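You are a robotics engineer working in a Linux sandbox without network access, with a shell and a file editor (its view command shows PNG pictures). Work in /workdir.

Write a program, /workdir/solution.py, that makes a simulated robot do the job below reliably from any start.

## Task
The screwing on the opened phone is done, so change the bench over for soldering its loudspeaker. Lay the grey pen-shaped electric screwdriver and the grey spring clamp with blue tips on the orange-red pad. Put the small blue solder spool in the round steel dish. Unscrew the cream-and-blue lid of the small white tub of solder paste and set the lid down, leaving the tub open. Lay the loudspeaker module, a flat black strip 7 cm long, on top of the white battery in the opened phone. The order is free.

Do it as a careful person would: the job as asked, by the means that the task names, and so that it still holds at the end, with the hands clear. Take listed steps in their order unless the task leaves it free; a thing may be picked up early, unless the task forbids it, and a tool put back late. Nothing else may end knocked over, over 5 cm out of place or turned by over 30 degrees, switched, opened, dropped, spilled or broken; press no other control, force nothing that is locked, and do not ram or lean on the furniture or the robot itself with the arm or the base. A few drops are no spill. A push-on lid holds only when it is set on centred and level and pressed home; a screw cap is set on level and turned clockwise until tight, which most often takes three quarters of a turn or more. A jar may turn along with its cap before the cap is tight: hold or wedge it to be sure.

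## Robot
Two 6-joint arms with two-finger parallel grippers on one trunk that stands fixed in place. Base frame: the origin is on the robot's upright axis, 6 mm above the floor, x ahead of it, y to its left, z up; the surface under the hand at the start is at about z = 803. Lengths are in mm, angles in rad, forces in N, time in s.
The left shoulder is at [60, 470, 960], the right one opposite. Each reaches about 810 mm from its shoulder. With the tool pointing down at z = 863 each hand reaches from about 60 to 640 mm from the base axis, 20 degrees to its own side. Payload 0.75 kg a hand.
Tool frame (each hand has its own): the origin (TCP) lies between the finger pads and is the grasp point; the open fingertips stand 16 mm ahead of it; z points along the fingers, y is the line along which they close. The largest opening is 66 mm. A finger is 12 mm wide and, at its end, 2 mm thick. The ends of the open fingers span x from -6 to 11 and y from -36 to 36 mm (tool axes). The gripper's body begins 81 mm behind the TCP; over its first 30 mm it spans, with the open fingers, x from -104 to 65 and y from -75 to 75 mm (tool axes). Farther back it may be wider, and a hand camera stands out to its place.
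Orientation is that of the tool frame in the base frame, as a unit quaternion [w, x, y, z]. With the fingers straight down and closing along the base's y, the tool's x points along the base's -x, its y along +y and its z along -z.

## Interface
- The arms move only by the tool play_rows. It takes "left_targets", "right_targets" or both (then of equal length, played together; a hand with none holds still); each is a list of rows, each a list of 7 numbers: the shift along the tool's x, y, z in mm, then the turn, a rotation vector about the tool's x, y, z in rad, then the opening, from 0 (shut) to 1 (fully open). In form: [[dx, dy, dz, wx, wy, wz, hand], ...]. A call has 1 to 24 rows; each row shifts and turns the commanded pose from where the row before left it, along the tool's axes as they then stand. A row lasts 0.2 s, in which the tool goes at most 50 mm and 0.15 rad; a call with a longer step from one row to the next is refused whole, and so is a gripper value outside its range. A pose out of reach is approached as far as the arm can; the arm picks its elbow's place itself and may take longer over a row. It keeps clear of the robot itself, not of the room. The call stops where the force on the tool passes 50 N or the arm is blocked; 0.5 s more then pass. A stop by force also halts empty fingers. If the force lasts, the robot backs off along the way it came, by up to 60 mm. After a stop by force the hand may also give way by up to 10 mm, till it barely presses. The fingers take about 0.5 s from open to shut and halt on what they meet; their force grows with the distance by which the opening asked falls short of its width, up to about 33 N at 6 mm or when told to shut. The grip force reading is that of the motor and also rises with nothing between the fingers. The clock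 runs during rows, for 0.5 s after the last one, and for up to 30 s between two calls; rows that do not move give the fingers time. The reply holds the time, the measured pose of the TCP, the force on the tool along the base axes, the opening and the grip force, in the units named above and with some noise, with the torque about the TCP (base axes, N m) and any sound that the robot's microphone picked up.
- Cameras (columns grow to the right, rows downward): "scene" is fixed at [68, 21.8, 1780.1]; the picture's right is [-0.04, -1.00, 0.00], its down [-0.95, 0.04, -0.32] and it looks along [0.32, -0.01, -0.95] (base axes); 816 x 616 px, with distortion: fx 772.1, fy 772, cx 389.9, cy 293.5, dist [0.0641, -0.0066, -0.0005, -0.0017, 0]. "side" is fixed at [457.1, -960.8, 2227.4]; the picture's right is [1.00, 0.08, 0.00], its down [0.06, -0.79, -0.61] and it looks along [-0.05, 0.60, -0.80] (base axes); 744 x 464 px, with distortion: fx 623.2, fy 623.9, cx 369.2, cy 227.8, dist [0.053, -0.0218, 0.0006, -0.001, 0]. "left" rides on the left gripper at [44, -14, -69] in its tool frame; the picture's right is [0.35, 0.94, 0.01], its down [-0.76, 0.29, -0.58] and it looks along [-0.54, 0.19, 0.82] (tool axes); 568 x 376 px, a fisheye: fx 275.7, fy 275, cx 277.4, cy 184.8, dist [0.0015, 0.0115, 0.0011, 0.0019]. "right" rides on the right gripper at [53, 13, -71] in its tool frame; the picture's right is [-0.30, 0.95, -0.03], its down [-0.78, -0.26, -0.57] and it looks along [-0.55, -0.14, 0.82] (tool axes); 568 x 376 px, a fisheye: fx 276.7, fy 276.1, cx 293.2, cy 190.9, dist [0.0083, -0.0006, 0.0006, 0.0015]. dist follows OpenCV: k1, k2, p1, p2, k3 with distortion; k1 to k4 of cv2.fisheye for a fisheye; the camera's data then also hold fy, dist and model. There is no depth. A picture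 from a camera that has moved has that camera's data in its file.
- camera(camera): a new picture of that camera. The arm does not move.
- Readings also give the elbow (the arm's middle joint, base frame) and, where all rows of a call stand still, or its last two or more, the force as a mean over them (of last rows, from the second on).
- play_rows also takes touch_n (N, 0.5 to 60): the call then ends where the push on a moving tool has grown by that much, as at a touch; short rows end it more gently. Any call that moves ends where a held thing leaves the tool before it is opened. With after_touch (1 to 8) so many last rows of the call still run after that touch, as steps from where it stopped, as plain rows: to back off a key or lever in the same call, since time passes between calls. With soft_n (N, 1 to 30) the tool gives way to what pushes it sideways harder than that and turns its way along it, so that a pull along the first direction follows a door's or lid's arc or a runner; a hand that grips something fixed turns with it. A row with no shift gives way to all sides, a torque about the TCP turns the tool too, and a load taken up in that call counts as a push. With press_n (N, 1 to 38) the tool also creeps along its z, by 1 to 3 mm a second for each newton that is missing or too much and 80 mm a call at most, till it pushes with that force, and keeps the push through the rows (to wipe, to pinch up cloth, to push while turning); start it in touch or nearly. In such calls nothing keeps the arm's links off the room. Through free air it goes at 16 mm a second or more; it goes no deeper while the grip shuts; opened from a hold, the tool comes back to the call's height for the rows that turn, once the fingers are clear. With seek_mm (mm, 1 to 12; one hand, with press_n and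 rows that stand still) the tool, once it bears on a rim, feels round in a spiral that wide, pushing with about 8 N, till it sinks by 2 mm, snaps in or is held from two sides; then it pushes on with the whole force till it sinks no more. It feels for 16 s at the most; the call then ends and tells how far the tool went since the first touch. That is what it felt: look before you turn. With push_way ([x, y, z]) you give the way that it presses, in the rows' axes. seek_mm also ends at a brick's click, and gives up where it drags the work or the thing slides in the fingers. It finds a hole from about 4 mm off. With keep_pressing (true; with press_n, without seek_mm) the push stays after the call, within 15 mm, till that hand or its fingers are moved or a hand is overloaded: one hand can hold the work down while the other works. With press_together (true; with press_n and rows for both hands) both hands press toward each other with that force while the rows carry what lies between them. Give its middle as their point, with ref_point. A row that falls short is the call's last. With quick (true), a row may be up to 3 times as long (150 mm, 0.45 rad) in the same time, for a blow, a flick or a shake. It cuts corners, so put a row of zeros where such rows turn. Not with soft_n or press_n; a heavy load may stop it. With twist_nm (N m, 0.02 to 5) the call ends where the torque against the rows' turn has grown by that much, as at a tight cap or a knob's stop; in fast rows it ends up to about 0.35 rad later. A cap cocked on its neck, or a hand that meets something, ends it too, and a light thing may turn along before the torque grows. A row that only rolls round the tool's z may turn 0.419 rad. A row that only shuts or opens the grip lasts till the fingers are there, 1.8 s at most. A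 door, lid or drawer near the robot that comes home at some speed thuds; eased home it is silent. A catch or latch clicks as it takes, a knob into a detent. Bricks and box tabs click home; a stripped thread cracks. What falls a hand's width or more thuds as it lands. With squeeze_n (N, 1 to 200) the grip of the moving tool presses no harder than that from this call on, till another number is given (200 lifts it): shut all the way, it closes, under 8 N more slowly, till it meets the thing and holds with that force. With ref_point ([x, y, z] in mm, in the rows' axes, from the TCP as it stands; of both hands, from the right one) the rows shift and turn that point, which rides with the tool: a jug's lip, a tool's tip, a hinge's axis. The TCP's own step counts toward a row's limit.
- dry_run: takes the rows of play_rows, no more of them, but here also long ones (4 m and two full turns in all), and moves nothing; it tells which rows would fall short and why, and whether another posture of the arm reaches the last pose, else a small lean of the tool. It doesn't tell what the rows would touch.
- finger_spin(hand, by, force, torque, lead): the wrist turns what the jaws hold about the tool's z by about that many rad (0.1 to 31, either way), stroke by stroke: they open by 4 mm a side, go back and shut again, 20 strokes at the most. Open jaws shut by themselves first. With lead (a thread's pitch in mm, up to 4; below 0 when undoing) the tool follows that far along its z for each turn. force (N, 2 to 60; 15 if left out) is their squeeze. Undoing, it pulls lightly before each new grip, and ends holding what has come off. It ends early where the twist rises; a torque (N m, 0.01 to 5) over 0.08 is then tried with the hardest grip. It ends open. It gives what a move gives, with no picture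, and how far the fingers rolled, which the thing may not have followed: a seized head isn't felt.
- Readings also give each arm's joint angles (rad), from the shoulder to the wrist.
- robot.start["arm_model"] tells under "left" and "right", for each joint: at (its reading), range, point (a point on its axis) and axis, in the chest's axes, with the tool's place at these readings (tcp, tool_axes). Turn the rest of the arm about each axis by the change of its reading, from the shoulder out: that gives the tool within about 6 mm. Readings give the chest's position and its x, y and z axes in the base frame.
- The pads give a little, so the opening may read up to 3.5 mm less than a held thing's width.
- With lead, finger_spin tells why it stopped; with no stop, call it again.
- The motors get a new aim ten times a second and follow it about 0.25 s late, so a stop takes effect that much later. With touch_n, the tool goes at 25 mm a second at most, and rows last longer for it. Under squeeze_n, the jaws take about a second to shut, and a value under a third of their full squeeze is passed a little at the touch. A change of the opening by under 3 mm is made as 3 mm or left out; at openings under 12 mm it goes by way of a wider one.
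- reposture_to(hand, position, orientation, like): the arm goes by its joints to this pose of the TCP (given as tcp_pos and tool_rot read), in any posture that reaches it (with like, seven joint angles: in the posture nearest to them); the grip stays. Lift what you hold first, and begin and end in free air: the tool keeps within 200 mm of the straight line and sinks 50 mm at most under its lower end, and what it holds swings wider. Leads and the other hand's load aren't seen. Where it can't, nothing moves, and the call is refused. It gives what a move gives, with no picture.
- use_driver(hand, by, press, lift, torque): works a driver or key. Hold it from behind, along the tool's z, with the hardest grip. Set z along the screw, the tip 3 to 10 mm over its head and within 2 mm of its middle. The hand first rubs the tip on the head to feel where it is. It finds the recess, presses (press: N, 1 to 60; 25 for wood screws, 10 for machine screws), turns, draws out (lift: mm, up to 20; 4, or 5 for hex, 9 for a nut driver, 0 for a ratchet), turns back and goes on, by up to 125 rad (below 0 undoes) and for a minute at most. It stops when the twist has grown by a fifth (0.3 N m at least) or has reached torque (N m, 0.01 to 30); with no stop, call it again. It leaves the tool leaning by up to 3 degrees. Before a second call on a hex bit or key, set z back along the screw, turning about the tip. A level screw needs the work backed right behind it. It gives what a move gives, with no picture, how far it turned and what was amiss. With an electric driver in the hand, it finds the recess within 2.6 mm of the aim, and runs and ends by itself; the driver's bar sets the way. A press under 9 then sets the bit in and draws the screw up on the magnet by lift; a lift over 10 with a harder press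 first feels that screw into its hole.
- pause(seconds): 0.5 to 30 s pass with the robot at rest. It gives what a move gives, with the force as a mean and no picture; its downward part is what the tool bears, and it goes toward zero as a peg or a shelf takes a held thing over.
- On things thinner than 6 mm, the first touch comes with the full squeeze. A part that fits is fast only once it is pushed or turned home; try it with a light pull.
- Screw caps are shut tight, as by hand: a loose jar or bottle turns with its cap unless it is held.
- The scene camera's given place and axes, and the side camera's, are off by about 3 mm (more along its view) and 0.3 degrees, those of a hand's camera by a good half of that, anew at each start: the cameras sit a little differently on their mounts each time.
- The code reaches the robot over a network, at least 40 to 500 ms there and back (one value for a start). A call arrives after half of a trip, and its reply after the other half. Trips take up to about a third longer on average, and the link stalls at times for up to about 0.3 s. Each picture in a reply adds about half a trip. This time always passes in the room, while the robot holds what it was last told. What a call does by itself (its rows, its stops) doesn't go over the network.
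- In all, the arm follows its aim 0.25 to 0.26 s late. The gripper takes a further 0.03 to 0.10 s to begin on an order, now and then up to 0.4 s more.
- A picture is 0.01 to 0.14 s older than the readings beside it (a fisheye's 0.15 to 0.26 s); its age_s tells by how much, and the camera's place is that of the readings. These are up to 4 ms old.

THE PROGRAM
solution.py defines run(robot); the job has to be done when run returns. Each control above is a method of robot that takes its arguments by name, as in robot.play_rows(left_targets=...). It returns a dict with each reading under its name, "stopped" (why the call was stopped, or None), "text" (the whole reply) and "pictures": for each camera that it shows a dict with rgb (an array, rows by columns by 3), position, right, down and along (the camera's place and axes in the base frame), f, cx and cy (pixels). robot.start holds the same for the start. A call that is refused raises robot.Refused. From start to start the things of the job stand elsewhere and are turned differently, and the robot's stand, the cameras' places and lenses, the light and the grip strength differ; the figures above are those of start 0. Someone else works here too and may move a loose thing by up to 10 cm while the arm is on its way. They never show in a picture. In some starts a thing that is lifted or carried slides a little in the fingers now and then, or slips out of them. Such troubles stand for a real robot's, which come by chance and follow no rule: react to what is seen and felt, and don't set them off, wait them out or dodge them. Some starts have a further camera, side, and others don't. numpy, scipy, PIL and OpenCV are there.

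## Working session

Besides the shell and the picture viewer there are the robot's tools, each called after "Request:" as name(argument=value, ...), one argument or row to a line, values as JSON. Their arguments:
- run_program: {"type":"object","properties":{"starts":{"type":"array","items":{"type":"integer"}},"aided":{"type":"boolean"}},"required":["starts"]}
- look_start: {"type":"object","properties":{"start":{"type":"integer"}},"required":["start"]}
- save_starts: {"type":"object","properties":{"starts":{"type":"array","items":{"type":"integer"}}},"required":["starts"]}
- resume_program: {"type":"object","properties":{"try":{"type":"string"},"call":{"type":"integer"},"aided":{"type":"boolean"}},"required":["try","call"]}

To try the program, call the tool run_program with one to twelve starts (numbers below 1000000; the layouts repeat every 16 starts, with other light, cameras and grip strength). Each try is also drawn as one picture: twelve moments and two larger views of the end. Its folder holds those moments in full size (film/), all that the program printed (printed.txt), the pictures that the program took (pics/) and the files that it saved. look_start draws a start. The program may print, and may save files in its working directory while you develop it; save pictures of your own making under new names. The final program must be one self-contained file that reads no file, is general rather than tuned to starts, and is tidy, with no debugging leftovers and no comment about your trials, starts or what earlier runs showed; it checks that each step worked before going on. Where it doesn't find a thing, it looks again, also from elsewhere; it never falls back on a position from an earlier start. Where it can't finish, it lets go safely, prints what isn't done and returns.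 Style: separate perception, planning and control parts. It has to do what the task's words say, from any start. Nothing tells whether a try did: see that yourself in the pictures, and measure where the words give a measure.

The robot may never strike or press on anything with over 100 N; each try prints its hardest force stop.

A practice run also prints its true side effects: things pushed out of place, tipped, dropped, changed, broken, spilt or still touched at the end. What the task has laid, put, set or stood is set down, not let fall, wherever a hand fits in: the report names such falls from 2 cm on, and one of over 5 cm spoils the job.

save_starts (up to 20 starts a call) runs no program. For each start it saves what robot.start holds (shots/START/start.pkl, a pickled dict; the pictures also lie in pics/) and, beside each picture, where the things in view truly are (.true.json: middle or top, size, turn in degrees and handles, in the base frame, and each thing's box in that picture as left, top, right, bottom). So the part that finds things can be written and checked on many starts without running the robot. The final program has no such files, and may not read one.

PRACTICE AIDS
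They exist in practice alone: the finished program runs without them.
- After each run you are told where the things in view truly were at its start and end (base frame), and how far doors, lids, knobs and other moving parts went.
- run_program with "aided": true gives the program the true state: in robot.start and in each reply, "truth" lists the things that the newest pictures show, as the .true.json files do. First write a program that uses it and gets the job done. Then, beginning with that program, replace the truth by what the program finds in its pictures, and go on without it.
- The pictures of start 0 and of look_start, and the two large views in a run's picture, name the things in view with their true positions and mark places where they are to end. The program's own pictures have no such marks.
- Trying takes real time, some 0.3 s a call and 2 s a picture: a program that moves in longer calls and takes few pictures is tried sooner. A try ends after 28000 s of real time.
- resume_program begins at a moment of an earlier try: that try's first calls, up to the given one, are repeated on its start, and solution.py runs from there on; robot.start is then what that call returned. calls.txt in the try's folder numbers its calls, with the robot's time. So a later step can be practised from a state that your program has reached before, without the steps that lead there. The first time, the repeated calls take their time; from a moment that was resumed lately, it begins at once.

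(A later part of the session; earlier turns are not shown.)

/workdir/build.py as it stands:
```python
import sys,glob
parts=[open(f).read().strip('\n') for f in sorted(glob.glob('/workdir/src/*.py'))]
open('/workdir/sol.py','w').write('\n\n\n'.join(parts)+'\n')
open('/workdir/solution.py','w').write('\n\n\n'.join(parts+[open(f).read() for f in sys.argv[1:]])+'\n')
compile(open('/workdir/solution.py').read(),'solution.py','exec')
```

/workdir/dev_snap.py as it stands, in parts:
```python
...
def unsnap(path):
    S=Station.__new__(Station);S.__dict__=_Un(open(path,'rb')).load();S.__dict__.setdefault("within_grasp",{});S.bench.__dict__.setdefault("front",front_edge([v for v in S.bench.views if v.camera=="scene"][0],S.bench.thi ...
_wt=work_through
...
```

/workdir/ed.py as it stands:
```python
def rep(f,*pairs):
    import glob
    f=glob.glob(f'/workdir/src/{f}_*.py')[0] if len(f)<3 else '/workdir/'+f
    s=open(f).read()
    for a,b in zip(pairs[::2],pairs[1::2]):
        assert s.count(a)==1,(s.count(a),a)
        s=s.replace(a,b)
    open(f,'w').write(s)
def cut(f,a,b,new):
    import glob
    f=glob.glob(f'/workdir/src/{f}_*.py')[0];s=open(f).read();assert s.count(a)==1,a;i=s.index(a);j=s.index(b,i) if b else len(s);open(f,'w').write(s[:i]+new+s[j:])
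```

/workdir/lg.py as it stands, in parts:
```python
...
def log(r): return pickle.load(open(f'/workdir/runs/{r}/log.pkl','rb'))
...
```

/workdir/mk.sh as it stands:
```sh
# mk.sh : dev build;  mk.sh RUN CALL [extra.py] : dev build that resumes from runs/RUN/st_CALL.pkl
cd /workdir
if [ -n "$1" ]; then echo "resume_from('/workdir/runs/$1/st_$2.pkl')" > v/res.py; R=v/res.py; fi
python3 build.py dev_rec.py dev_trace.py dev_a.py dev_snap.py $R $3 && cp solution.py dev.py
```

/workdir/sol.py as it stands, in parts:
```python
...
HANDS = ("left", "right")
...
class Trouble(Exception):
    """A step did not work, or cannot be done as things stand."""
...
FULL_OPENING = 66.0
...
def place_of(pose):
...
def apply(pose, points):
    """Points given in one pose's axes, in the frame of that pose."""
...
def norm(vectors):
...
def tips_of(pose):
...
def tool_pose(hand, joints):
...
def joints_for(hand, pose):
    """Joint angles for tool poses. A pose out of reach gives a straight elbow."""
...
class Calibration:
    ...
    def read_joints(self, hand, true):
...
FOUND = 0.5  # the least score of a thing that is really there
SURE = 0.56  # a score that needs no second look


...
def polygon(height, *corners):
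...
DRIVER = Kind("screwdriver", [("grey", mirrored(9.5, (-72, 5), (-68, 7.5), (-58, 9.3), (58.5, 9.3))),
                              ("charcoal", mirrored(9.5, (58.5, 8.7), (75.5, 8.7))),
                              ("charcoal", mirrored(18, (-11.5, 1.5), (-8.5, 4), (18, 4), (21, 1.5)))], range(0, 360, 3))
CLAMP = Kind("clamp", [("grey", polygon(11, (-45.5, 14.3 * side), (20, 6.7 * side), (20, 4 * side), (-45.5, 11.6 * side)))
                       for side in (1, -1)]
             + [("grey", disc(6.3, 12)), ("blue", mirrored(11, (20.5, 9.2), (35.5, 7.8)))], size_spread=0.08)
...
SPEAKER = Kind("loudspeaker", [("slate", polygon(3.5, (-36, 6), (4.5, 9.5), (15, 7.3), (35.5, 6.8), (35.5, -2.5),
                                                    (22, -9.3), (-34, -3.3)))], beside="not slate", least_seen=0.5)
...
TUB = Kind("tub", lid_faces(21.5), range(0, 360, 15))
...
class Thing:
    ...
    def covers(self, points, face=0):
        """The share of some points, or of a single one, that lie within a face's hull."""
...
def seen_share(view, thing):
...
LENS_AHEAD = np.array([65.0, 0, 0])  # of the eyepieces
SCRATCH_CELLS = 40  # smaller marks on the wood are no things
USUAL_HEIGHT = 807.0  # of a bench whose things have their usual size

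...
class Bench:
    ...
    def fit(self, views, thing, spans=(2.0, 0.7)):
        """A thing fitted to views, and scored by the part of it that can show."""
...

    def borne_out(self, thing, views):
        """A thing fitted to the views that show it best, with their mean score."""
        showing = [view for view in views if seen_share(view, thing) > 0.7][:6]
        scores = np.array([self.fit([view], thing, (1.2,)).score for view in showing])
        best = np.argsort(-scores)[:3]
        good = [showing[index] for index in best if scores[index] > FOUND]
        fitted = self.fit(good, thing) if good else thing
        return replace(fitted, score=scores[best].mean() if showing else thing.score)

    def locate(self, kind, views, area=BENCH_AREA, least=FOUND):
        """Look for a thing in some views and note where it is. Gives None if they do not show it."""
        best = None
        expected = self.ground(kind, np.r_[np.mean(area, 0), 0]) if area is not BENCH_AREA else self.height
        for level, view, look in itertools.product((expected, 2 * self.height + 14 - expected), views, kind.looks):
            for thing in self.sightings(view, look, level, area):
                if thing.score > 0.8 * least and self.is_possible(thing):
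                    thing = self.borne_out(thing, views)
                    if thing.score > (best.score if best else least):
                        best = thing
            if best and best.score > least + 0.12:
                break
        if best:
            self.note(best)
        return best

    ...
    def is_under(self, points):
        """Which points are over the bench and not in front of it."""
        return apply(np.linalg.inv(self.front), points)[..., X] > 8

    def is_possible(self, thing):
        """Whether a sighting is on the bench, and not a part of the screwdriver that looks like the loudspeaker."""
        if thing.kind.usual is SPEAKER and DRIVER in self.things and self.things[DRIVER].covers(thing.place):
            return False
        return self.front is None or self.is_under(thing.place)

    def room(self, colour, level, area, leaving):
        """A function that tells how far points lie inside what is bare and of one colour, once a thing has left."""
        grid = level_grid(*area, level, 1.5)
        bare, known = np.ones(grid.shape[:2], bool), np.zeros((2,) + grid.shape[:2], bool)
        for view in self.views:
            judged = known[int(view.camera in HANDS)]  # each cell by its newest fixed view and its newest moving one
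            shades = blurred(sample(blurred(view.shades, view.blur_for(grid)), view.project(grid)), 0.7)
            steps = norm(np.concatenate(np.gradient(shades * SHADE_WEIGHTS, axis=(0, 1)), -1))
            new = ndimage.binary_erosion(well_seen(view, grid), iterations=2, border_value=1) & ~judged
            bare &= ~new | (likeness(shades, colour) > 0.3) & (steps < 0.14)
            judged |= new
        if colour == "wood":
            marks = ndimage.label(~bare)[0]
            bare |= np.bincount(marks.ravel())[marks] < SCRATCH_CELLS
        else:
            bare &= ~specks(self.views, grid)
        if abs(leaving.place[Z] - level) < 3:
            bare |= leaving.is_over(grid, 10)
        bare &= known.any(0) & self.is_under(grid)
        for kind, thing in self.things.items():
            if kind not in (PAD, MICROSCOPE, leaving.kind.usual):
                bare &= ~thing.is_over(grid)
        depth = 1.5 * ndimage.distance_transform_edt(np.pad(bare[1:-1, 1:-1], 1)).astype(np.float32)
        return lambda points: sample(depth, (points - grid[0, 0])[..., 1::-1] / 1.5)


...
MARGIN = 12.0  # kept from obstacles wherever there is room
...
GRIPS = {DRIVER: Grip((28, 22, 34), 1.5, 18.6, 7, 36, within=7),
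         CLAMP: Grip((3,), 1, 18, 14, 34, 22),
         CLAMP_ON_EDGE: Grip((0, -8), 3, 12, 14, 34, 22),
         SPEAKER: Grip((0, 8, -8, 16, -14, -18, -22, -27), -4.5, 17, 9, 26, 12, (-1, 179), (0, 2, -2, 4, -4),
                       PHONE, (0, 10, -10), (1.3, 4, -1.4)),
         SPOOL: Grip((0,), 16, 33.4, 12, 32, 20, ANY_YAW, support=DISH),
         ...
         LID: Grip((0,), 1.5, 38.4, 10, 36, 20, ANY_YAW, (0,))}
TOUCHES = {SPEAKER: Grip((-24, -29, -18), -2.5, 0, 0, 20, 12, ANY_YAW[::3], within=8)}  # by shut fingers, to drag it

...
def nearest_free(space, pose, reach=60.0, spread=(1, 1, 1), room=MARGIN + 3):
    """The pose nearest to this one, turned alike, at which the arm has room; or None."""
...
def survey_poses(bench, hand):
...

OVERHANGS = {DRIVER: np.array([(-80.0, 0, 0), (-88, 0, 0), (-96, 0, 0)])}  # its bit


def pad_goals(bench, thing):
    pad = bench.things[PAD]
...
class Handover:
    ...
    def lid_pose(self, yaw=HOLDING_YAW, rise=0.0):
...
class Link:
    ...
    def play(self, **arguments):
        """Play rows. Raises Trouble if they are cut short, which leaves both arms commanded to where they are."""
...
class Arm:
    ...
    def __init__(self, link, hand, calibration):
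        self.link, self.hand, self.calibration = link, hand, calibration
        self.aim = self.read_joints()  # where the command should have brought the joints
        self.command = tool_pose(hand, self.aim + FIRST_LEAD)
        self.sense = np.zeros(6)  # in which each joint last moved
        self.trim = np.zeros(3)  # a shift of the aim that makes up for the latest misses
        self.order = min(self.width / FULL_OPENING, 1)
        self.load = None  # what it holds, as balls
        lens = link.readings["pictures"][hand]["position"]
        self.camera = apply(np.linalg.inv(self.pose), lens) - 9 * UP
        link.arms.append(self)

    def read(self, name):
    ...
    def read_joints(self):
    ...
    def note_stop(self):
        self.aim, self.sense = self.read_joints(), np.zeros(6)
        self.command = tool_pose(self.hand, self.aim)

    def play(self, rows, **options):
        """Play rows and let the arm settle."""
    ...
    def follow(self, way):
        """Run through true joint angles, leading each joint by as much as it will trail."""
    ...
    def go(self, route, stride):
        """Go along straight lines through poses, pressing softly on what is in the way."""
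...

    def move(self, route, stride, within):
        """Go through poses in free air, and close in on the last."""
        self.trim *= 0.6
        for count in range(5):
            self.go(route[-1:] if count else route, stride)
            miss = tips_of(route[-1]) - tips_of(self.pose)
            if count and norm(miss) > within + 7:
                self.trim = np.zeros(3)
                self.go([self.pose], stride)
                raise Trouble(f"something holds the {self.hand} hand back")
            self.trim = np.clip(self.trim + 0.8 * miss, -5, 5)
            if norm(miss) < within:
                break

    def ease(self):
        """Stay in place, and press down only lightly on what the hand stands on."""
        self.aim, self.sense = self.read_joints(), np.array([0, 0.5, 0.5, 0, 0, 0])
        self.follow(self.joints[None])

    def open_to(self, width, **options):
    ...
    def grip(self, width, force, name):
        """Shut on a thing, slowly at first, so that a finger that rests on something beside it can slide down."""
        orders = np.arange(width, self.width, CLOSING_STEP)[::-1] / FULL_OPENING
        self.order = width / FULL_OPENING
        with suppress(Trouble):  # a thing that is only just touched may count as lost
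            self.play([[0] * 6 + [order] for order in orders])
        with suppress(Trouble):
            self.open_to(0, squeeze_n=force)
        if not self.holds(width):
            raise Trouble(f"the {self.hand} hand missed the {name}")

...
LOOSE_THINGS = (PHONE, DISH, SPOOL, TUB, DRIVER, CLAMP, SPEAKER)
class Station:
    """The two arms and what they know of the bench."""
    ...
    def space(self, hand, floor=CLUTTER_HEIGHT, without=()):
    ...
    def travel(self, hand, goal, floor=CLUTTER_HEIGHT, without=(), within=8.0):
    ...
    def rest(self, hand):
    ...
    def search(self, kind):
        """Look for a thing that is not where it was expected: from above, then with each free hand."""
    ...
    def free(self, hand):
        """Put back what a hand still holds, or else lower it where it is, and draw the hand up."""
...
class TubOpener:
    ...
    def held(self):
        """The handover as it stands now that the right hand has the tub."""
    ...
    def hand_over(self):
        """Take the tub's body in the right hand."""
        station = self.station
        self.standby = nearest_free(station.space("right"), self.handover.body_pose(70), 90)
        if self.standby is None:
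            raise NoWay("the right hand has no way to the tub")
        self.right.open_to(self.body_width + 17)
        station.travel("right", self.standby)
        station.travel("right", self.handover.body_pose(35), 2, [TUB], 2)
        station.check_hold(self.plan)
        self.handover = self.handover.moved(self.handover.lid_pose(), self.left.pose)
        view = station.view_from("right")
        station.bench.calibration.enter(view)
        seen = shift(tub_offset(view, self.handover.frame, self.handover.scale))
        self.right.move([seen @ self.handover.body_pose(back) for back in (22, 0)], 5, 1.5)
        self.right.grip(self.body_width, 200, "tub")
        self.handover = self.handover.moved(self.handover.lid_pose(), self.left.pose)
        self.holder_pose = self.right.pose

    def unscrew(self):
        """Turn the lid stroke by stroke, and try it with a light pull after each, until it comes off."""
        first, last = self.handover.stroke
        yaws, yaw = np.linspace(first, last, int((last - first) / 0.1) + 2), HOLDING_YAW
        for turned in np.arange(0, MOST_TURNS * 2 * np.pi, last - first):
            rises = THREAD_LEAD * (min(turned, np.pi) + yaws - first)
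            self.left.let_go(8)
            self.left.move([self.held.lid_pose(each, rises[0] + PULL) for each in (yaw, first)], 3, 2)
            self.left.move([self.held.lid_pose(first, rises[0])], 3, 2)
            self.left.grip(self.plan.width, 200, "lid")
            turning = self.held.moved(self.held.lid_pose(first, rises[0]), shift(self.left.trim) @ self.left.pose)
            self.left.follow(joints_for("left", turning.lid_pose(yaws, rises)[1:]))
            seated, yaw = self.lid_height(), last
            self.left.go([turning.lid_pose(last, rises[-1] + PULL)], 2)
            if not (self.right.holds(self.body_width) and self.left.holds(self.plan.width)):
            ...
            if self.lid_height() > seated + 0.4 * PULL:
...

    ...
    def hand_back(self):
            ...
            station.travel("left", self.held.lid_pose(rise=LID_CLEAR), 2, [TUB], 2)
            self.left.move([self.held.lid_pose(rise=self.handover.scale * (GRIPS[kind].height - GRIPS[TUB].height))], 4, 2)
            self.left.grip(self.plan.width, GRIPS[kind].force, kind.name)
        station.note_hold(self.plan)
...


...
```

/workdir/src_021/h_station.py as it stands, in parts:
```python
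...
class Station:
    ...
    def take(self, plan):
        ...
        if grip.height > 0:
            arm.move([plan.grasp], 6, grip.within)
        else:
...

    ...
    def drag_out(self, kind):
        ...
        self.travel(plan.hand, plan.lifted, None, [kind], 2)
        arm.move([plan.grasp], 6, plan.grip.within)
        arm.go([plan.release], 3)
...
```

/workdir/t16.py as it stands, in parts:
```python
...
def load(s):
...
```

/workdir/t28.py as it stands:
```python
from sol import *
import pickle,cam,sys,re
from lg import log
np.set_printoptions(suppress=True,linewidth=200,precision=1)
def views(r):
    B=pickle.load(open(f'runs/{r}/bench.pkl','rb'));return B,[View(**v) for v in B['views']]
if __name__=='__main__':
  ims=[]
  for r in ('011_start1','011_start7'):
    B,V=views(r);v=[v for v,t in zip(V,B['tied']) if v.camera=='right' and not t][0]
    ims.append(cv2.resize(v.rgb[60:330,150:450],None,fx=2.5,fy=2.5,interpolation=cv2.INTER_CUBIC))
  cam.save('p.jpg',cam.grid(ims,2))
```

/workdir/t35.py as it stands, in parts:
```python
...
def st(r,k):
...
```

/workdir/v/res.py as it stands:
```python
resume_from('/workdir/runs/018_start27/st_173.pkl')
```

View /workdir/v/p.jpg

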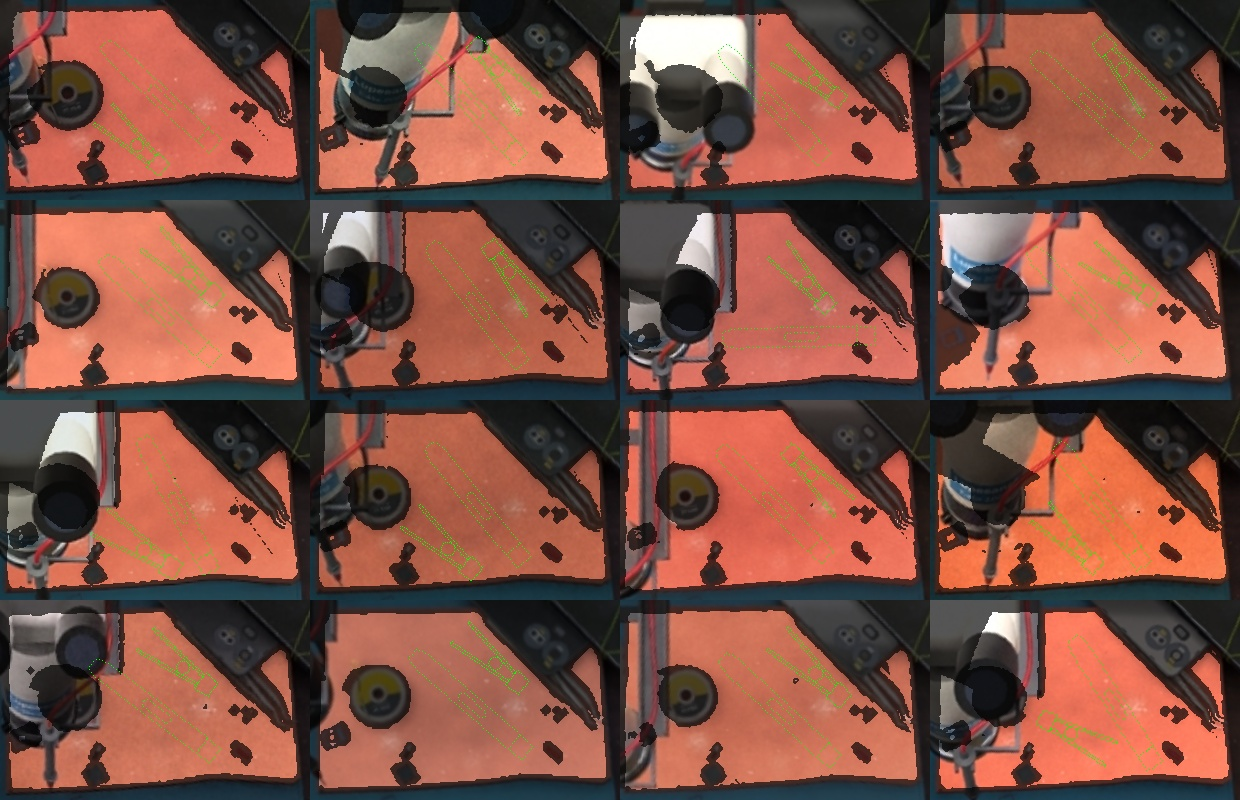

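```bash
cd /workdir && for r in runs/017_* runs/018_* runs/021_*; do echo -n "$(basename $r) "; sed '/survey/q' $r/trace.txt | grep "locate" | tail -7 | python3 -c "
import sys,re
print(' '.join(re.search(r'locate (\w+)',l).group(1)[:4]+' '+' '.join(l.replace(')','').split()[-2:]) for l in sys.stdin))"; done
```

```text
017_start20 phon 0.76 1.1s dish 0.77 0.4s spoo 0.9 0.4s tub 0.89 1.4s scre 0.72 1.3s clam 0.73 2.4s loud 0.73 1.2s
017_start21 phon 0.75 1.1s dish 0.82 0.4s spoo 0.86 0.4s tub 0.85 1.5s scre 0.73 1.4s clam 0.72 2.4s loud 0.73 1.2s
017_start22 phon 0.77 1.2s dish 0.78 0.5s spoo 0.9 0.5s tub 0.88 1.7s scre 0.73 1.4s clam 0.73 2.6s loud 0.73 1.9s
017_start24 phon 0.76 1.2s dish 0.83 0.5s spoo 0.88 0.5s tub 0.89 1.5s scre 0.73 1.5s clam 0.74 2.5s loud 0.68 1.4s
017_start25 phon 0.78 1.0s dish 0.85 0.4s spoo 0.87 0.4s tub 0.83 1.7s scre 0.61 1.5s clam 0.68 2.4s loud 0.71 1.7s
017_start27 phon 0.78 1.2s dish 0.78 0.5s spoo 0.9 0.4s tub 0.91 1.5s scre 0.73 1.3s clam 0.72 2.6s loud 0.65 1.8s
018_start16 phon 0.78 1.1s dish 0.8 0.4s spoo 0.93 0.3s tub 0.84 1.4s scre 0.68 1.3s clam 0.72 2.4s loud 0.67 1.3s
018_start18 phon 0.77 1.2s dish 0.77 0.4s spoo 0.86 0.4s tub 0.86 1.4s scre 0.73 1.3s clam 0.72 2.3s loud 0.71 1.7s
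018_start19 phon 0.75 1.0s dish 0.82 0.3s spoo 0.93 0.4s tub 0.86 1.3s scre 0.74 1.4s clam 0.73 2.3s loud 0.72 1.1s
018_start23 phon 0.76 1.0s dish 0.75 0.4s spoo 0.9 0.5s tub 0.89 1.6s scre 0.71 1.5s clam 0.58 2.6s loud 0.67 1.8s
018_start26 phon 0.76 1.0s dish 0.87 0.4s spoo 0.95 0.3s tub 0.89 1.3s scre 0.73 1.3s clam 0.73 2.4s loud 0.68 1.3s
018_start27 phon 0.78 1.0s dish 0.78 0.4s spoo 0.91 0.4s tub 0.91 1.6s scre 0.73 1.5s clam 0.72 2.5s loud 0.65 1.6s
021_start28 phon 0.77 1.2s dish 0.62 0.4s spoo 0.88 0.4s tub 0.89 1.3s scre 0.74 1.4s clam 0.72 2.8s loud 0.66 1.3s
021_start29 phon 0.71 1.1s dish 0.77 0.3s spoo 0.9 0.4s tub 0.88 1.5s scre 0.75 1.5s clam 0.73 3.0s loud 0.68 1.3s
021_start30 phon 0.78 1.2s dish 0.82 0.4s spoo 0.94 0.4s tub 0.89 1.5s scre 0.74 1.7s clam 0.73 3.0s loud 0.72 1.9s
021_start31 phon 0.76 1.2s dish 0.8 0.4s spoo 0.93 0.4s tub 0.85 1.3s scre 0.57 1.6s clam 0.72 3.0s loud 0.71 2.0s
021_start32 phon 0.76 1.2s dish 0.78 0.4s spoo 0.92 0.3s tub 0.83 1.4s scre 0.72 1.5s clam 0.73 3.0s loud 0.63 1.6s
021_start33 phon 0.73 1.1s dish 0.75 0.4s spoo 0.86 0.4s tub 0.89 1.5s scre 0.71 1.6s clam 0.72 3.0s loud 0.74 1.4s
```

```bash
cd /workdir && export OMP_NUM_THREADS=1 OPENBLAS_NUM_THREADS=1 && grep -n "least + 0.12\|SCRATCH_CELLS\|def is_possible" src/*.py && python3 - <<'E'
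from ed import *
rep('d','''SURE = 0.56  # a score that needs no second look
''','''SURE = 0.56  # a score that needs no further picture
CLEAR = 0.64  # a score that no look-alike reaches
''')
cut('dd','    def borne_out(','    def locate(','''    def borne_out(self, thing, views):
        """A thing fitted to the three views that show it best, with their mean score."""
        showing = [view for view in views if seen_share(view, thing) > 0.7][:6]
        scores = np.array([self.fit([view], thing, (1.2,)).score for view in showing])
        best = np.argsort(-scores)[:3]
        good = [showing[index] for index in best if scores[index] > FOUND]
        score = scores[best].mean() if showing else thing.score
        if len(views) > 3 and not any(view.camera in HANDS for view in good):
            score = min(score, FOUND)
        return replace(self.fit(good, thing) if good else thing, score=score)

''')
rep('dd','best.score > least + 0.12:','best.score > (CLEAR if len(views) > 1 else least + 0.12):')
cut('dd','    def is_possible(','    def room(','''    def is_possible(self, thing):
        """Whether a sighting is in the work area, and not a part of the screwdriver that looks like the loudspeaker."""
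        if thing.kind.usual is SPEAKER and DRIVER in self.things and self.things[DRIVER].covers(thing.place):
            return False
        return self.front is None or self.is_under(thing.place)

''')
rep('dd','''        """Which points are over the bench and not in front of it."""
        return apply(np.linalg.inv(self.front), points)[..., X] > 8
''','''        """Which points are over the work area, from the bench's front edge to the back of the pad."""
        depths = apply(np.linalg.inv(self.front), points)[..., X]
        return (depths > 8) & (depths < WORK_DEPTH * self.scale)
''','''SCRATCH_CELLS = 40  # smaller marks on the wood are no things
''','''STAIN_CELLS = {"wood": 40, "orange": 12}  # smaller marks on these grounds are no things
WORK_DEPTH = 370.0
''','''        if colour == "wood":
            marks = ndimage.label(~bare)[0]
            bare |= np.bincount(marks.ravel())[marks] < SCRATCH_CELLS
        else:
''','''        marks = ndimage.label(~bare)[0]
        bare |= np.bincount(marks.ravel())[marks] < STAIN_CELLS[colour]
        if colour == "orange":
''')
rep('f','''OVERHANGS = {DRIVER: np.array([(-80.0, 0, 0), (-88, 0, 0), (-96, 0, 0)])}  # its bit


''','','''TOUCHES = {''','''# Points beyond a thing's outline that need room too: where the fingers open, and the screwdriver's bit.
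OVERHANGS = {DRIVER: polygon(0, (28, 14), (28, -14), (-80, 0), (-88, 0), (-96, 0)), CLAMP: polygon(0, (3, 15), (3, -15))}
TOUCHES = {''')
E
sh mk.sh; cat > t46.py <<'E'
from t35 import *
RUNS=[r.split('/')[-1] for r in sorted(glob.glob('/workdir/runs/01[78]_*')+glob.glob('/workdir/runs/021_*'))]
def one(r):
    S=st(r,0);b=S.bench;old={k:b.things.pop(k) for k in LOOSE_THINGS};o=r;t0=time.time()
    for k in LOOSE_THINGS:
        t=b.locate(k,b.views,least=.4);d=norm(t.place-old[k].place);a=0 if k.is_round else np.degrees(np.arccos(np.cos(t.yaw-old[k].yaw)))
        o+=f' {t.score:.2f}'+(f'[{k.name} {d:.0f}mm {a:.0f}deg {t.place}]' if d>2 or a>3 else '')
    print(o,f'{time.time()-t0:.0f}s',flush=True)
if __name__=='__main__':
    from multiprocessing import Pool
    with Pool(2) as P_: P_.map(one,sys.argv[1:] or RUNS)
E
python3 t46.py 017_start25 018_start23 021_start28 021_start31 021_start32 018_start27
```

```text
src/dd_bench.py:16:SCRATCH_CELLS = 40  # smaller marks on the wood are no things
src/dd_bench.py:130:            if best and best.score > least + 0.12:
src/dd_bench.py:143:    def is_possible(self, thing):
src/dd_bench.py:162:            bare |= np.bincount(marks.ravel())[marks] < SCRATCH_CELLS
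017_start25 0.78 0.85 0.87 0.83 0.76[screwdriver 4mm 3deg [430.  -82.8 729.9]] 0.68 0.72 11s
018_start23 0.76 0.75 0.90 0.89 0.71 0.70[clamp 2mm 1deg [ 344.9 -188.4  710.2]] 0.68 19s
021_start28 0.77 0.75[dish 3mm 0deg [351.1 318.4 818.3]] 0.88 0.89 0.74 0.72 0.66 10s
021_start31 0.76 0.80 0.93 0.85 0.73[screwdriver 2mm 3deg [333.4 -89.9 751.5]] 0.72 0.71 10s
021_start32 0.76 0.78 0.92 0.83 0.72 0.73 0.66[loudspeaker 385mm 138deg [371.5  86.8 804.2]] 10s
018_start27 0.78 0.78 0.91 0.91 0.73 0.72 0.67 10s
```

```bash
cd /workdir && export OMP_NUM_THREADS=1 OPENBLAS_NUM_THREADS=1 && cat > t47.py <<'E'
from t28 import *
r,h,i0=sys.argv[1],sys.argv[2],int(sys.argv[3]);L=log(r)
def T(i):
    x=L[i][2];p=tool_pose(h,np.delete(x[h+'_joint angles'],2));p[:3,3]=x[h+'_tcp_pos'];return p
print(L[i0][2]['text'][:260])
F=[f for f in pickle.load(open(f'runs/{r}/follow.pkl','rb')) if f['h']==h]
rows=np.array(L[i0][1][h+'_targets']);print('row lengths',norm(rows[:,:3]))
for i in range(i0-1,i0+4): x=L[i][2];print(i,L[i][0],x['t'],x[h+'_tcp_pos'],x[h+'_force'],x[h+'_gripper_width'])
for f in [f for f in F if i0-6<f['i']][:40:3]: print(f['i']+1,(f['q1']-f['way'][-1])*1000,place_of(tool_pose(h,f['q1']))-place_of(tool_pose(h,f['way'][-1])))
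E
python3 t47.py 021_start33 right 69; echo; python3 t47.py 021_start30 right 86 | tail -14
```

```text
t: 189.3
left_tcp_pos: [301.4, 482.6, 1013.3]
left_tool_rot: [-0.01, 0.004, 1.0, 0.013]
left_force: [-0.4, 0.2, 0.3]
left_torque: [-0.03, 0.13, 0.03]
left_gripper_width: 66.1
left_grip_force: 0.0
left_joint angles: [-0.031, -0.363, 0.0, 2.096, -0.026, 1.428, -
row lengths [20.   7.9  7.9  7.9  7.9  7.9  7.9  7.9  7.9  7.9  7.9  7.9  7.9  7.9  0.   0.   0. ]
68 play_rows 185.5 [342.6, -105.0, 823.3] [0.1, 0.7, -10.4] 15.6
69 play_rows 189.3 [445.7, -68.4, 824.9] [-9.1, -8.6, -1.3] 0.0
70 play_rows 190.8 [445.7, -68.4, 824.9] [-9.4, -9.8, 0.1] 9.9
71 play_rows 192.3 [446.8, -66.6, 847.3] [-0.6, -0.4, -8.7] 9.9
72 play_rows 193.8 [445.5, -68.5, 842.5] [7.1, 7.4, -5.7] 9.9
65 [-0.8  1.5  2.5 -1.5 -7.  -3.6] [ 0.7 -0.1 -1.3]
72 [  0.8 -16.3  -1.4  -0.   -0.3   1. ] [1.3 2.  9.5]
75 [  1.4 -23.1   8.8  -2.   -7.7   1.5] [ 1.1  1.7 10.3]
81 [  0.6 -19.8   6.3   1.5  -4.1   3.5] [0.6 1.5 9. ]
87 [ -1.5 -19.1   4.5  -0.5  -2.3  -0.2] [1.9 0.6 9.2]
90 [ -1.5 -19.6   5.1  -0.5  -2.4   1.8] [2.  0.8 9.3]
95 [  0.8 -21.2  12.9   2.4  -6.2  -0.2] [-0.5  0.8  7.9]
98 [  2.1 -20.8   5.2   2.4   0.1   3.2] [-0.3  2.   9.9]
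102 [  2.6 -20.    0.8  -0.2  -6.8   3.1] [ 1.6  3.5 10.7]
111 [  3.5 -17.3   7.1  -7.7  -7.5  10.4] [0.1 1.3 4.2]
116 [  2.9 -22.6  10.7  -2.5  -9.5   4.5] [0.3 1.8 9.4]
120 [  2.2 -19.6   2.1  -3.6  -7.4   5. ] [ 1.9  2.8 10.3]
124 [  1.9 -19.4   9.5   3.  -10.6   1.1] [0.1 2.1 8.1]
144 [  0.4 -12.8  -3.4 -10.4   8.1  -1.8] [ 1.8  1.3 10.4]

row lengths [0. 0. 0. 0. 0. 0. 0. 0.]
85 play_rows 227.5 [303.3, -188.0, 758.7] [1.8, 1.2, 6.2] 31.0
86 play_rows 230.2 [301.9, -187.8, 757.2] [-1.5, -1.3, 0.0] 16.5
87 play_rows 231.4 [301.9, -187.8, 757.2] [-2.0, -0.7, 0.1] 16.5
88 play_rows 233.9 [314.9, -188.7, 793.0] [-1.4, 0.0, -9.8] 16.5
89 play_rows 235.3 [314.8, -190.2, 790.1] [1.7, 1.4, 5.7] 16.5
85 [ 3.7  9.5 -3.5 -1.  -3.1 -0.5] [-0.7  0.9 -3.2]
90 [ 0.5 -8.5 -3.2 -3.2  5.6 -1.4] [1.3 0.8 3.9]
94 [  0.5  -3.3 -12.9  -5.8  16.2   8.4] [1.2 0.7 5.4]
97 [ -1.1 -10.   -8.7  -2.1  12.9   0.3] [2.2 0.9 8.4]
117 [ 1.  -8.3 -1.1 -7.4 -7.8  5.2] [1.6 0.8 4.4]
121 [ -0.8  -6.5  -5.1 -22.3  -5.5  14.5] [2.5 0.5 3.9]
126 [  0.7  -6.4  -4.7 -19.7  -4.2   8.1] [1.5 1.1 4.2]
171 [-4.1 -3.   0.8 11.7 -1.2 -7. ] [0.  1.3 0.6]
```

```bash
cd /workdir && export OMP_NUM_THREADS=1 OPENBLAS_NUM_THREADS=1 && python3 - <<'E'
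from ed import *
rep('g','''        self.sense = np.zeros(6)  # in which each joint last moved
''','''        self.doubt = 0.0  # the share of a miss that is put down to not knowing the command
        self.sense = np.zeros(6)  # in which each joint last moved
''','''        self.aim, self.sense = self.read_joints(), np.zeros(6)
        self.command = tool_pose(self.hand, self.aim)
''','''        self.aim, self.sense, self.doubt = self.read_joints(), np.zeros(6), 0.9
        self.command = tool_pose(self.hand, self.aim)

    def learn_command(self):
        """Correct the command that is assumed since a stop, by where the arm has come to rest in free air."""
        joints = joints_for(self.hand, self.command) + self.doubt * (self.read_joints() - self.aim)
        self.command, self.doubt = tool_pose(self.hand, joints), self.doubt / (1 + self.doubt)
''')
cut('g','    def move(self, route','    def ease(','''    def move(self, route, stride, within, may_touch=False):
        """Go through poses, and close in on the last."""
        self.trim *= 0.6
        for count in range(5):
            self.go(route[-1:] if count else route, stride)
            miss = tips_of(route[-1]) - tips_of(self.pose)
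            if count and norm(miss) > within + 7:
                self.trim = np.zeros(3)
                self.go([self.pose], stride)
                raise Trouble(f"something holds the {self.hand} hand back")
            self.trim = np.clip(self.trim + 0.8 * (1 - self.doubt) * miss, -5, 5)
            if not may_touch:
                self.learn_command()
            if norm(miss) < within:
                break

''')
rep('g','''        self.order = width / FULL_OPENING
        with suppress(Trouble):  # a thing that is only just touched may count as lost
            self.play([[0] * 6 + [order] for order in orders])
        with suppress(Trouble):
            self.open_to(0, squeeze_n=force)
''','''        self.order = 0
        for rows in ([[0] * 6 + [order] for order in orders], []):
            with suppress(Trouble):  # a thing that is only just touched may count as lost, which halts the fingers
                self.play(rows, squeeze_n=force)
                break
''')
import re
s=open('src/h_station.py').read()
s=s.replace('arm.move([plan.grasp], 6, grip.within)','arm.move([plan.grasp], 6, grip.within, may_touch=True)').replace('arm.move([plan.grasp], 6, plan.grip.within)','arm.move([plan.grasp], 6, plan.grip.within, may_touch=True)')
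open('src/h_station.py','w').write(s)
rep('i','for back in (22, 0)], 5, 1.5)','for back in (22, 0)], 5, 1.5, may_touch=True)',
'self.left.move([self.held.lid_pose(first, rises[0])], 3, 2)','self.left.move([self.held.lid_pose(first, rises[0])], 3, 2, may_touch=True)',
'''            self.left.move([self.held.lid_pose(rise=self.handover.scale * (GRIPS[kind].height - GRIPS[TUB].height))], 4, 2)
''','''            rise = self.handover.scale * (GRIPS[kind].height - GRIPS[TUB].height)
            self.left.move([self.held.lid_pose(rise=rise)], 4, 2, may_touch=True)
''')
rep('dev_snap.py','S.__dict__.setdefault("within_grasp",{});','S.__dict__.setdefault("within_grasp",{});[a.__dict__.setdefault("doubt",0.) for a in S.arms.values()];')
E
ls runs/021_start33/st_*; sh mk.sh 021_start33 58 && echo built
```

```text
runs/021_start33/st_105.pkl
runs/021_start33/st_127.pkl
runs/021_start33/st_209.pkl
runs/021_start33/st_40.pkl
runs/021_start33/st_58.pkl
built
```

Request:
resume_program(
  try="021_start33",
  call=58,
  aided=true,
)

```text
start 33: the program ran to its end; ended at 503 s after 134 calls; force stops 0; side effects: none; picture: runs/022_start33/film.png
truly, at the start (base frame, mm): electric screwdriver middle [338.0, -78.0, 783.0], turned -85.0 degrees; heat pad middle [472.0, -12.0, 789.0], turned -93.0 degrees; solder spool middle [302.0, 230.0, 787.0], turned 52.0 degrees; parts dish top [318.0, 340.0, 776.0], turned -105.0 degrees; solder paste tub middle [305.0, 172.0, 783.0], turned -96.0 degrees; loudspeaker module middle [315.0, 100.0, 776.0], turned -3.0 degrees; phone battery middle [283.0, 10.0, 781.0], turned -90.0 degrees; spring clamp middle [263.0, -216.0, 780.0], turned -3.0 degrees; red test probe middle [343.0, 93.0, 990.0], turned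 101.0 degrees; focus knob middle [470.0, 135.0, 1114.0], turned to -0.0 degrees (shut -150.0, open 150.0); microscope head middle [386.0, 99.0, 1114.0], slid to -0.0 (shut -20.0, open 20.0); flat screwdriver middle [414.0, 323.0, 799.0], turned -89.0 degrees; sprung jaw middle [414.0, 275.0, 786.0], slid to -0.0 (shut 0.0, open 15.0); hex bolt middle [367.0, 214.0, 780.0], turned -68.0 degrees; plastic block middle [411.0, 215.0, 777.0], turned -93.0 degrees; wire offcut middle [357.0, 224.0, 775.0], turned -138.0 degrees
truly, at the end (base frame, mm): electric screwdriver middle [463.0, -54.0, 800.0], turned -160.0 degrees; heat pad middle [472.0, -12.0, 789.0], turned -93.0 degrees; solder spool middle [307.0, 338.0, 791.0], turned 82.0 degrees; parts dish top [315.0, 339.0, 776.0], turned -106.0 degrees; solder paste tub middle [305.0, 173.0, 783.0], turned -97.0 degrees; loudspeaker module middle [285.0, 10.0, 785.0], turned 93.0 degrees; phone battery middle [285.0, 9.0, 781.0], turned -89.0 degrees; spring clamp middle [440.0, -4.0, 797.0], turned -141.0 degrees; 9 V battery middle [376.0, -554.0, 799.0], turned -93.0 degrees; pliers arm middle [363.0, -472.0, 778.0], turned to 0.0 degrees (shut 0.0, open 28.0); spray trigger middle [252.0, -412.0, 784.0], turned to -0.0 degrees (shut 0.0, open 22.0); orange pliers middle [358.0, -461.0, 778.0], turned -7.0 degrees; alcohol sprayer middle [268.0, -369.0, 788.0], turned 0.0 degrees; parts dish middle [315.0, 339.0, 784.0], turned -106.0 degrees; large USB connector middle [440.0, -430.0, 778.0], turned -22.0 degrees; cotton bud middle [240.0, -339.0, 776.0], turned -70.0 degrees
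truly, parts that move: focus knob turns from -150 (shut) to 150 (open) degrees: -0 at the start, -0 to -0 on the way, -0 at the end; microscope head slides from -20 (shut) to 20 (open) mm: -0 at the start, -0 to -0 on the way, -0 at the end; sprung jaw slides from 0 (shut) to 15 (open) mm: -0 at the start, -0 to -0 on the way, -0 at the end; tighten button slides from 0 (shut) to 1 (open) mm: -0 at the start, -0 to -0 on the way, -0 at the end; loosen button slides from 0 (shut) to 1 (open) mm: -0 at the start, -0 to -0 on the way, -0 at the end; screwdriver bit turns from 0 (shut) to 360 (open) degrees: 0 at the start, 0 to 0 on the way, 0 at the end; pliers arm turns from 0 (shut) to 28 (open) degrees: 0 at the start, 0 to 0 on the way, 0 at the end; spray trigger turns from 0 (shut) to 22 (open) degrees: -0 at the start, -0 to -0 on the way, -0 at the end
Trying to lay the screwdriver on the pad: the screwdriver slipped out of the fingers.
The bench is changed over.
```

```bash
cd /workdir && ls runs | tail -2; python3 lg.py 022_start33 | grep -i "electric\|spring" | head -12; awk '/STEP lay the screwdriver/,/STEP open/' runs/022_start33/trace.txt | grep -v " move \| add " | cut -c1-150; python3 - <<'E'
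import lg
L=lg.log('022_start33')
for i in range(8,16):
    x=L[i][2];T=x.get('truth') or [];T=T['things'] if isinstance(T,dict) else T
    d=[t for t in T if t['name']=='electric screwdriver']
    print(i,L[i][0],x['t'],x['right_tcp_pos'],x['right_gripper_width'],x['stopped'],d and (d[0]['centre'],d[0]['tilt']),[l for l in x['text'].split('\n') if 'sound' in l or 'heard' in l])
E
```

```text
021_start33
022_start33
9 play_rows electric screwdriver [338. -78. 783. -85.] -> [338. -77. 817. -85.]
10 play_rows electric screwdriver [338. -77. 817. -85.] -> [ 460.  -39.  801. -147.]
24 play_rows electric screwdriver [ 460.  -39.  801. -147.] -> [ 461.  -38.  818. -147.]
25 play_rows electric screwdriver [ 461.  -38.  818. -147.] -> [ 462.  -54.  816. -160.]
26 play_rows electric screwdriver [ 462.  -54.  816. -160.] -> [ 463.  -54.  800. -160.]
41 play_rows spring clamp [ 263. -216.  780.   -3.] -> [ 269. -215.  811.   -3.]
42 play_rows spring clamp [ 269. -215.  811.   -3.] -> [ 332. -124.  816.  -64.]
43 play_rows spring clamp [ 332. -124.  816.  -64.] -> [ 440.   -3.  812. -141.]
44 play_rows spring clamp [ 440.   -3.  812. -141.] -> [ 440.   -4.  797. -141.]
0 STEP lay the screwdriver on the pad
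1   go l [ 1.2 -0.4 -1.2]
2   go r [1.3 0.3 0.9]
4  locate screwdriver ['r'] (array([342.6, -76.7, 777.6]), 275, 0.965, 0.77) 0.5s
4 approach screwdriver right cost 13 [27.  -0.   1.4] yaw 0 pitch 0 goal [473.6 -33.9 792.7]
6   go r [ 0.3  0.1 -0.6]
7   go r [ 0.6  1.  -0.8]
8  grip (np.float64(17.94038232047237), 200.0, 'screwdriver') 15.6 32.5 [ 345.2 -103.4  777.6]
9   go r [-0.2  0.5 -1.4]
9 take 
10   go r [0.4 0.9 0.6]
10 TROUBLE the screwdriver slipped out of the fingers
12   go r [0.9 0.7 0. ]
14   go r [ 0.8 -0.3 -0.7]
16  locate screwdriver ['r'] (array([465.8, -36.9, 792.7]), 213, 0.964, 0.73) 0.6s
17   go r [ 0.7  0.6 -0.3]
19  locate screwdriver ['r'] (array([464.6, -37.4, 793.3]), 213, 0.963, 0.7) 0.6s
19 approach screwdriver right cost 15 [27.   0.   1.4] yaw 0 pitch 0 goal [467.6 -51.9 792.4]
21   go r [ 1.1 -0.2 -0.9]
22   go r [ 0.5 -0.6 -0.9]
23  grip (np.float64(17.909572871223308), 200.0, 'screwdriver') 15.2 33.0 [442.9 -52.  793.2]
24   go r [ 1.2  1.2 -0.8]
24 take 
25   go r [-0.9 -0.1 -2.3]
26   go r [ 0.1 -0.4  3. ]
28   go r [0.7 1.1 0.8]
29 set_down 
31  locate screwdriver ['r'] (array([467.9, -52.2, 792.8]), 200, 0.969, 0.69) 0.7s
31 transfer screwdriver 
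31 STEP lay the clamp on the pad
33   go r [ 1.3 -0.1 -1. ]
35  locate clamp ['r'] (array([ 272.7, -218.6,  777.7]), 357, 0.948, 0.73) 0.9s
35 approach clamp right cost 11 [2.8 0.  1.9] yaw 0 pitch 12 goal [437.6  -3.9 792.3]
37   go r [ 1.8 -1.  -1. ]
38   go r [ 0.4  0.2 -1.2]
39   go r [ 1.7  0.6 -0.4]
40  grip (np.float64(17.057005214580208), 22, 'clamp') 16.3 18.6 [ 276.1 -218.2  778.6]
41   go r [-0.5  1.1 -0.6]
41 take 
43   go r [0.5 2.2 0.9]
44   go r [0.2 1.5 4.5]
46   go r [ 1.  -1.2 -1.7]
47 set_down 
49  locate clamp ['r'] (array([438. ,  -1.9, 792.9]), -140, 0.962, 0.72) 0.8s
49 transfer clamp 
49 STEP open the tub and set its lid down
8 play_rows 181.4 [342.0, -105.5, 790.1] 15.6 None ([338.0, -78.0, 783.0], 4) []
9 play_rows 183.9 [342.1, -104.9, 823.1] 15.6 None ([338.0, -77.0, 817.0], 4) []
10 play_rows 188.3 [450.0, -49.6, 824.5] 5.7 None ([460.0, -39.0, 801.0], 3) []
11 play_rows 189.7 [450.2, -49.5, 824.7] 14.4 None ([460.0, -39.0, 800.0], 2) []
12 play_rows 191.4 [451.0, -48.8, 837.1] 14.4 None ([460.0, -39.0, 800.0], 2) []
13 play_rows 192.8 [451.8, -48.6, 839.4] 65.7 None ([460.0, -39.0, 800.0], 2) []
14 play_rows 196.0 [445.7, -52.1, 836.0] 65.7 None ([460.0, -39.0, 800.0], 2) []
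15 pause 197.1 [445.7, -52.1, 836.0] 65.7 None ([460.0, -39.0, 800.0], 2) []
```

```bash
cd /workdir && cat > exp3.py <<'E'
def _run(robot):
    S=Station(robot);S.link.readings=robot.start
    for a in S.arms.values(): a.note_stop()
    S.arms['right'].order=0;S.free('right')
    for h in ('right','left'):
        for p in survey_poses(S.bench,h)[:4]:
            p=nearest_free(S.space(h),p,room=2*MARGIN)
            if p is not None: S.travel(h,p)
        S.rest(h)
E
sh mk.sh 021_start33 58 exp3.py && echo built
```

```text
built
```

Request:
resume_program(
  try="021_start33",
  call=69,
)

```text
start 33: the program ran to its end; ended at 252 s after 18 calls; force stops 0; side effects: none; picture: runs/023_start33/film.png
truly, at the start (base frame, mm): electric screwdriver middle [338.0, -78.0, 783.0], turned -85.0 degrees; heat pad middle [472.0, -12.0, 789.0], turned -93.0 degrees; solder spool middle [302.0, 230.0, 787.0], turned 52.0 degrees; parts dish top [318.0, 340.0, 776.0], turned -105.0 degrees; solder paste tub middle [305.0, 172.0, 783.0], turned -96.0 degrees; loudspeaker module middle [315.0, 100.0, 776.0], turned -3.0 degrees; phone battery middle [283.0, 10.0, 781.0], turned -90.0 degrees; spring clamp middle [263.0, -216.0, 780.0], turned -3.0 degrees; red test probe middle [343.0, 93.0, 990.0], turned 101.0 degrees; focus knob middle [470.0, 135.0, 1114.0], turned to -0.0 degrees (shut -150.0, open 150.0); microscope head middle [386.0, 99.0, 1114.0], slid to -0.0 (shut -20.0, open 20.0); flat screwdriver middle [414.0, 323.0, 799.0], turned -89.0 degrees; sprung jaw middle [414.0, 275.0, 786.0], slid to -0.0 (shut 0.0, open 15.0); hex bolt middle [367.0, 214.0, 780.0], turned -68.0 degrees; plastic block middle [411.0, 215.0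, 777.0], turned -93.0 degrees; wire offcut middle [357.0, 224.0, 775.0], turned -138.0 degrees
truly, at the end (base frame, mm): electric screwdriver middle [438.0, -40.0, 799.0], turned -91.0 degrees; heat pad middle [472.0, -12.0, 789.0], turned -93.0 degrees; solder spool middle [307.0, 338.0, 791.0], turned 82.0 degrees; parts dish top [315.0, 339.0, 776.0], turned -106.0 degrees; solder paste tub middle [305.0, 172.0, 783.0], turned -96.0 degrees; loudspeaker module middle [315.0, 100.0, 776.0], turned -3.0 degrees; phone battery middle [283.0, 10.0, 781.0], turned -90.0 degrees; spring clamp middle [263.0, -216.0, 780.0], turned -3.0 degrees; 9 V battery middle [376.0, -554.0, 799.0], turned -93.0 degrees; spray trigger middle [252.0, -412.0, 784.0], turned to -0.0 degrees (shut 0.0, open 22.0); pliers arm middle [363.0, -472.0, 778.0], turned to 0.0 degrees (shut 0.0, open 28.0); orange pliers middle [358.0, -461.0, 778.0], turned -7.0 degrees; alcohol sprayer middle [268.0, -369.0, 788.0], turned 0.0 degrees; parts dish middle [315.0, 339.0, 784.0], turned -106.0 degrees; large USB connector middle [440.0, -430.0, 778.0], turned -22.0 degrees; cotton bud middle [240.0, -339.0, 776.0], turned -70.0 degrees
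truly, parts that move: focus knob turns from -150 (shut) to 150 (open) degrees: -0 at the start, -0 to -0 on the way, -0 at the end; microscope head slides from -20 (shut) to 20 (open) mm: -0 at the start, -0 to -0 on the way, -0 at the end; sprung jaw slides from 0 (shut) to 15 (open) mm: -0 at the start, -0 to -0 on the way, -0 at the end; pliers arm turns from 0 (shut) to 28 (open) degrees: 0 at the start, 0 to 0 on the way, 0 at the end; spray trigger turns from 0 (shut) to 22 (open) degrees: -0 at the start, -0 to -0 on the way, -0 at the end; loosen button slides from 0 (shut) to 1 (open) mm: -0 at the start, -0 to -0 on the way, -0 at the end; tighten button slides from 0 (shut) to 1 (open) mm: -0 at the start, -0 to -0 on the way, -0 at the end; screwdriver bit turns from 0 (shut) to 360 (open) degrees: 0 at the start, 0 to 0 on the way, 0 at the end
```

```bash
cd /workdir && grep " go " runs/023_start33/trace.txt
```

```text
2   go r [1.5 1.7 5.7]
3   go r [0.1 0.2 3.1]
5   go r [ 1.4 -1.7 -1.3]
6   go r [-0.6 -0.3  1. ]
8   go r [ 0.6 -0.4 -1.5]
9   go r [ 0.7 -1.5 -1.8]
11   go r [-2.6  1.2 -3.7]
12   go l [3.6 2.2 5.5]
13   go l [ 0.6 -1.4  1.5]
15   go l [0.5 0.6 0.1]
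17   go l [0.4 0.2 1.8]
18   go l [-0.3 -1.3 -3. ]
```

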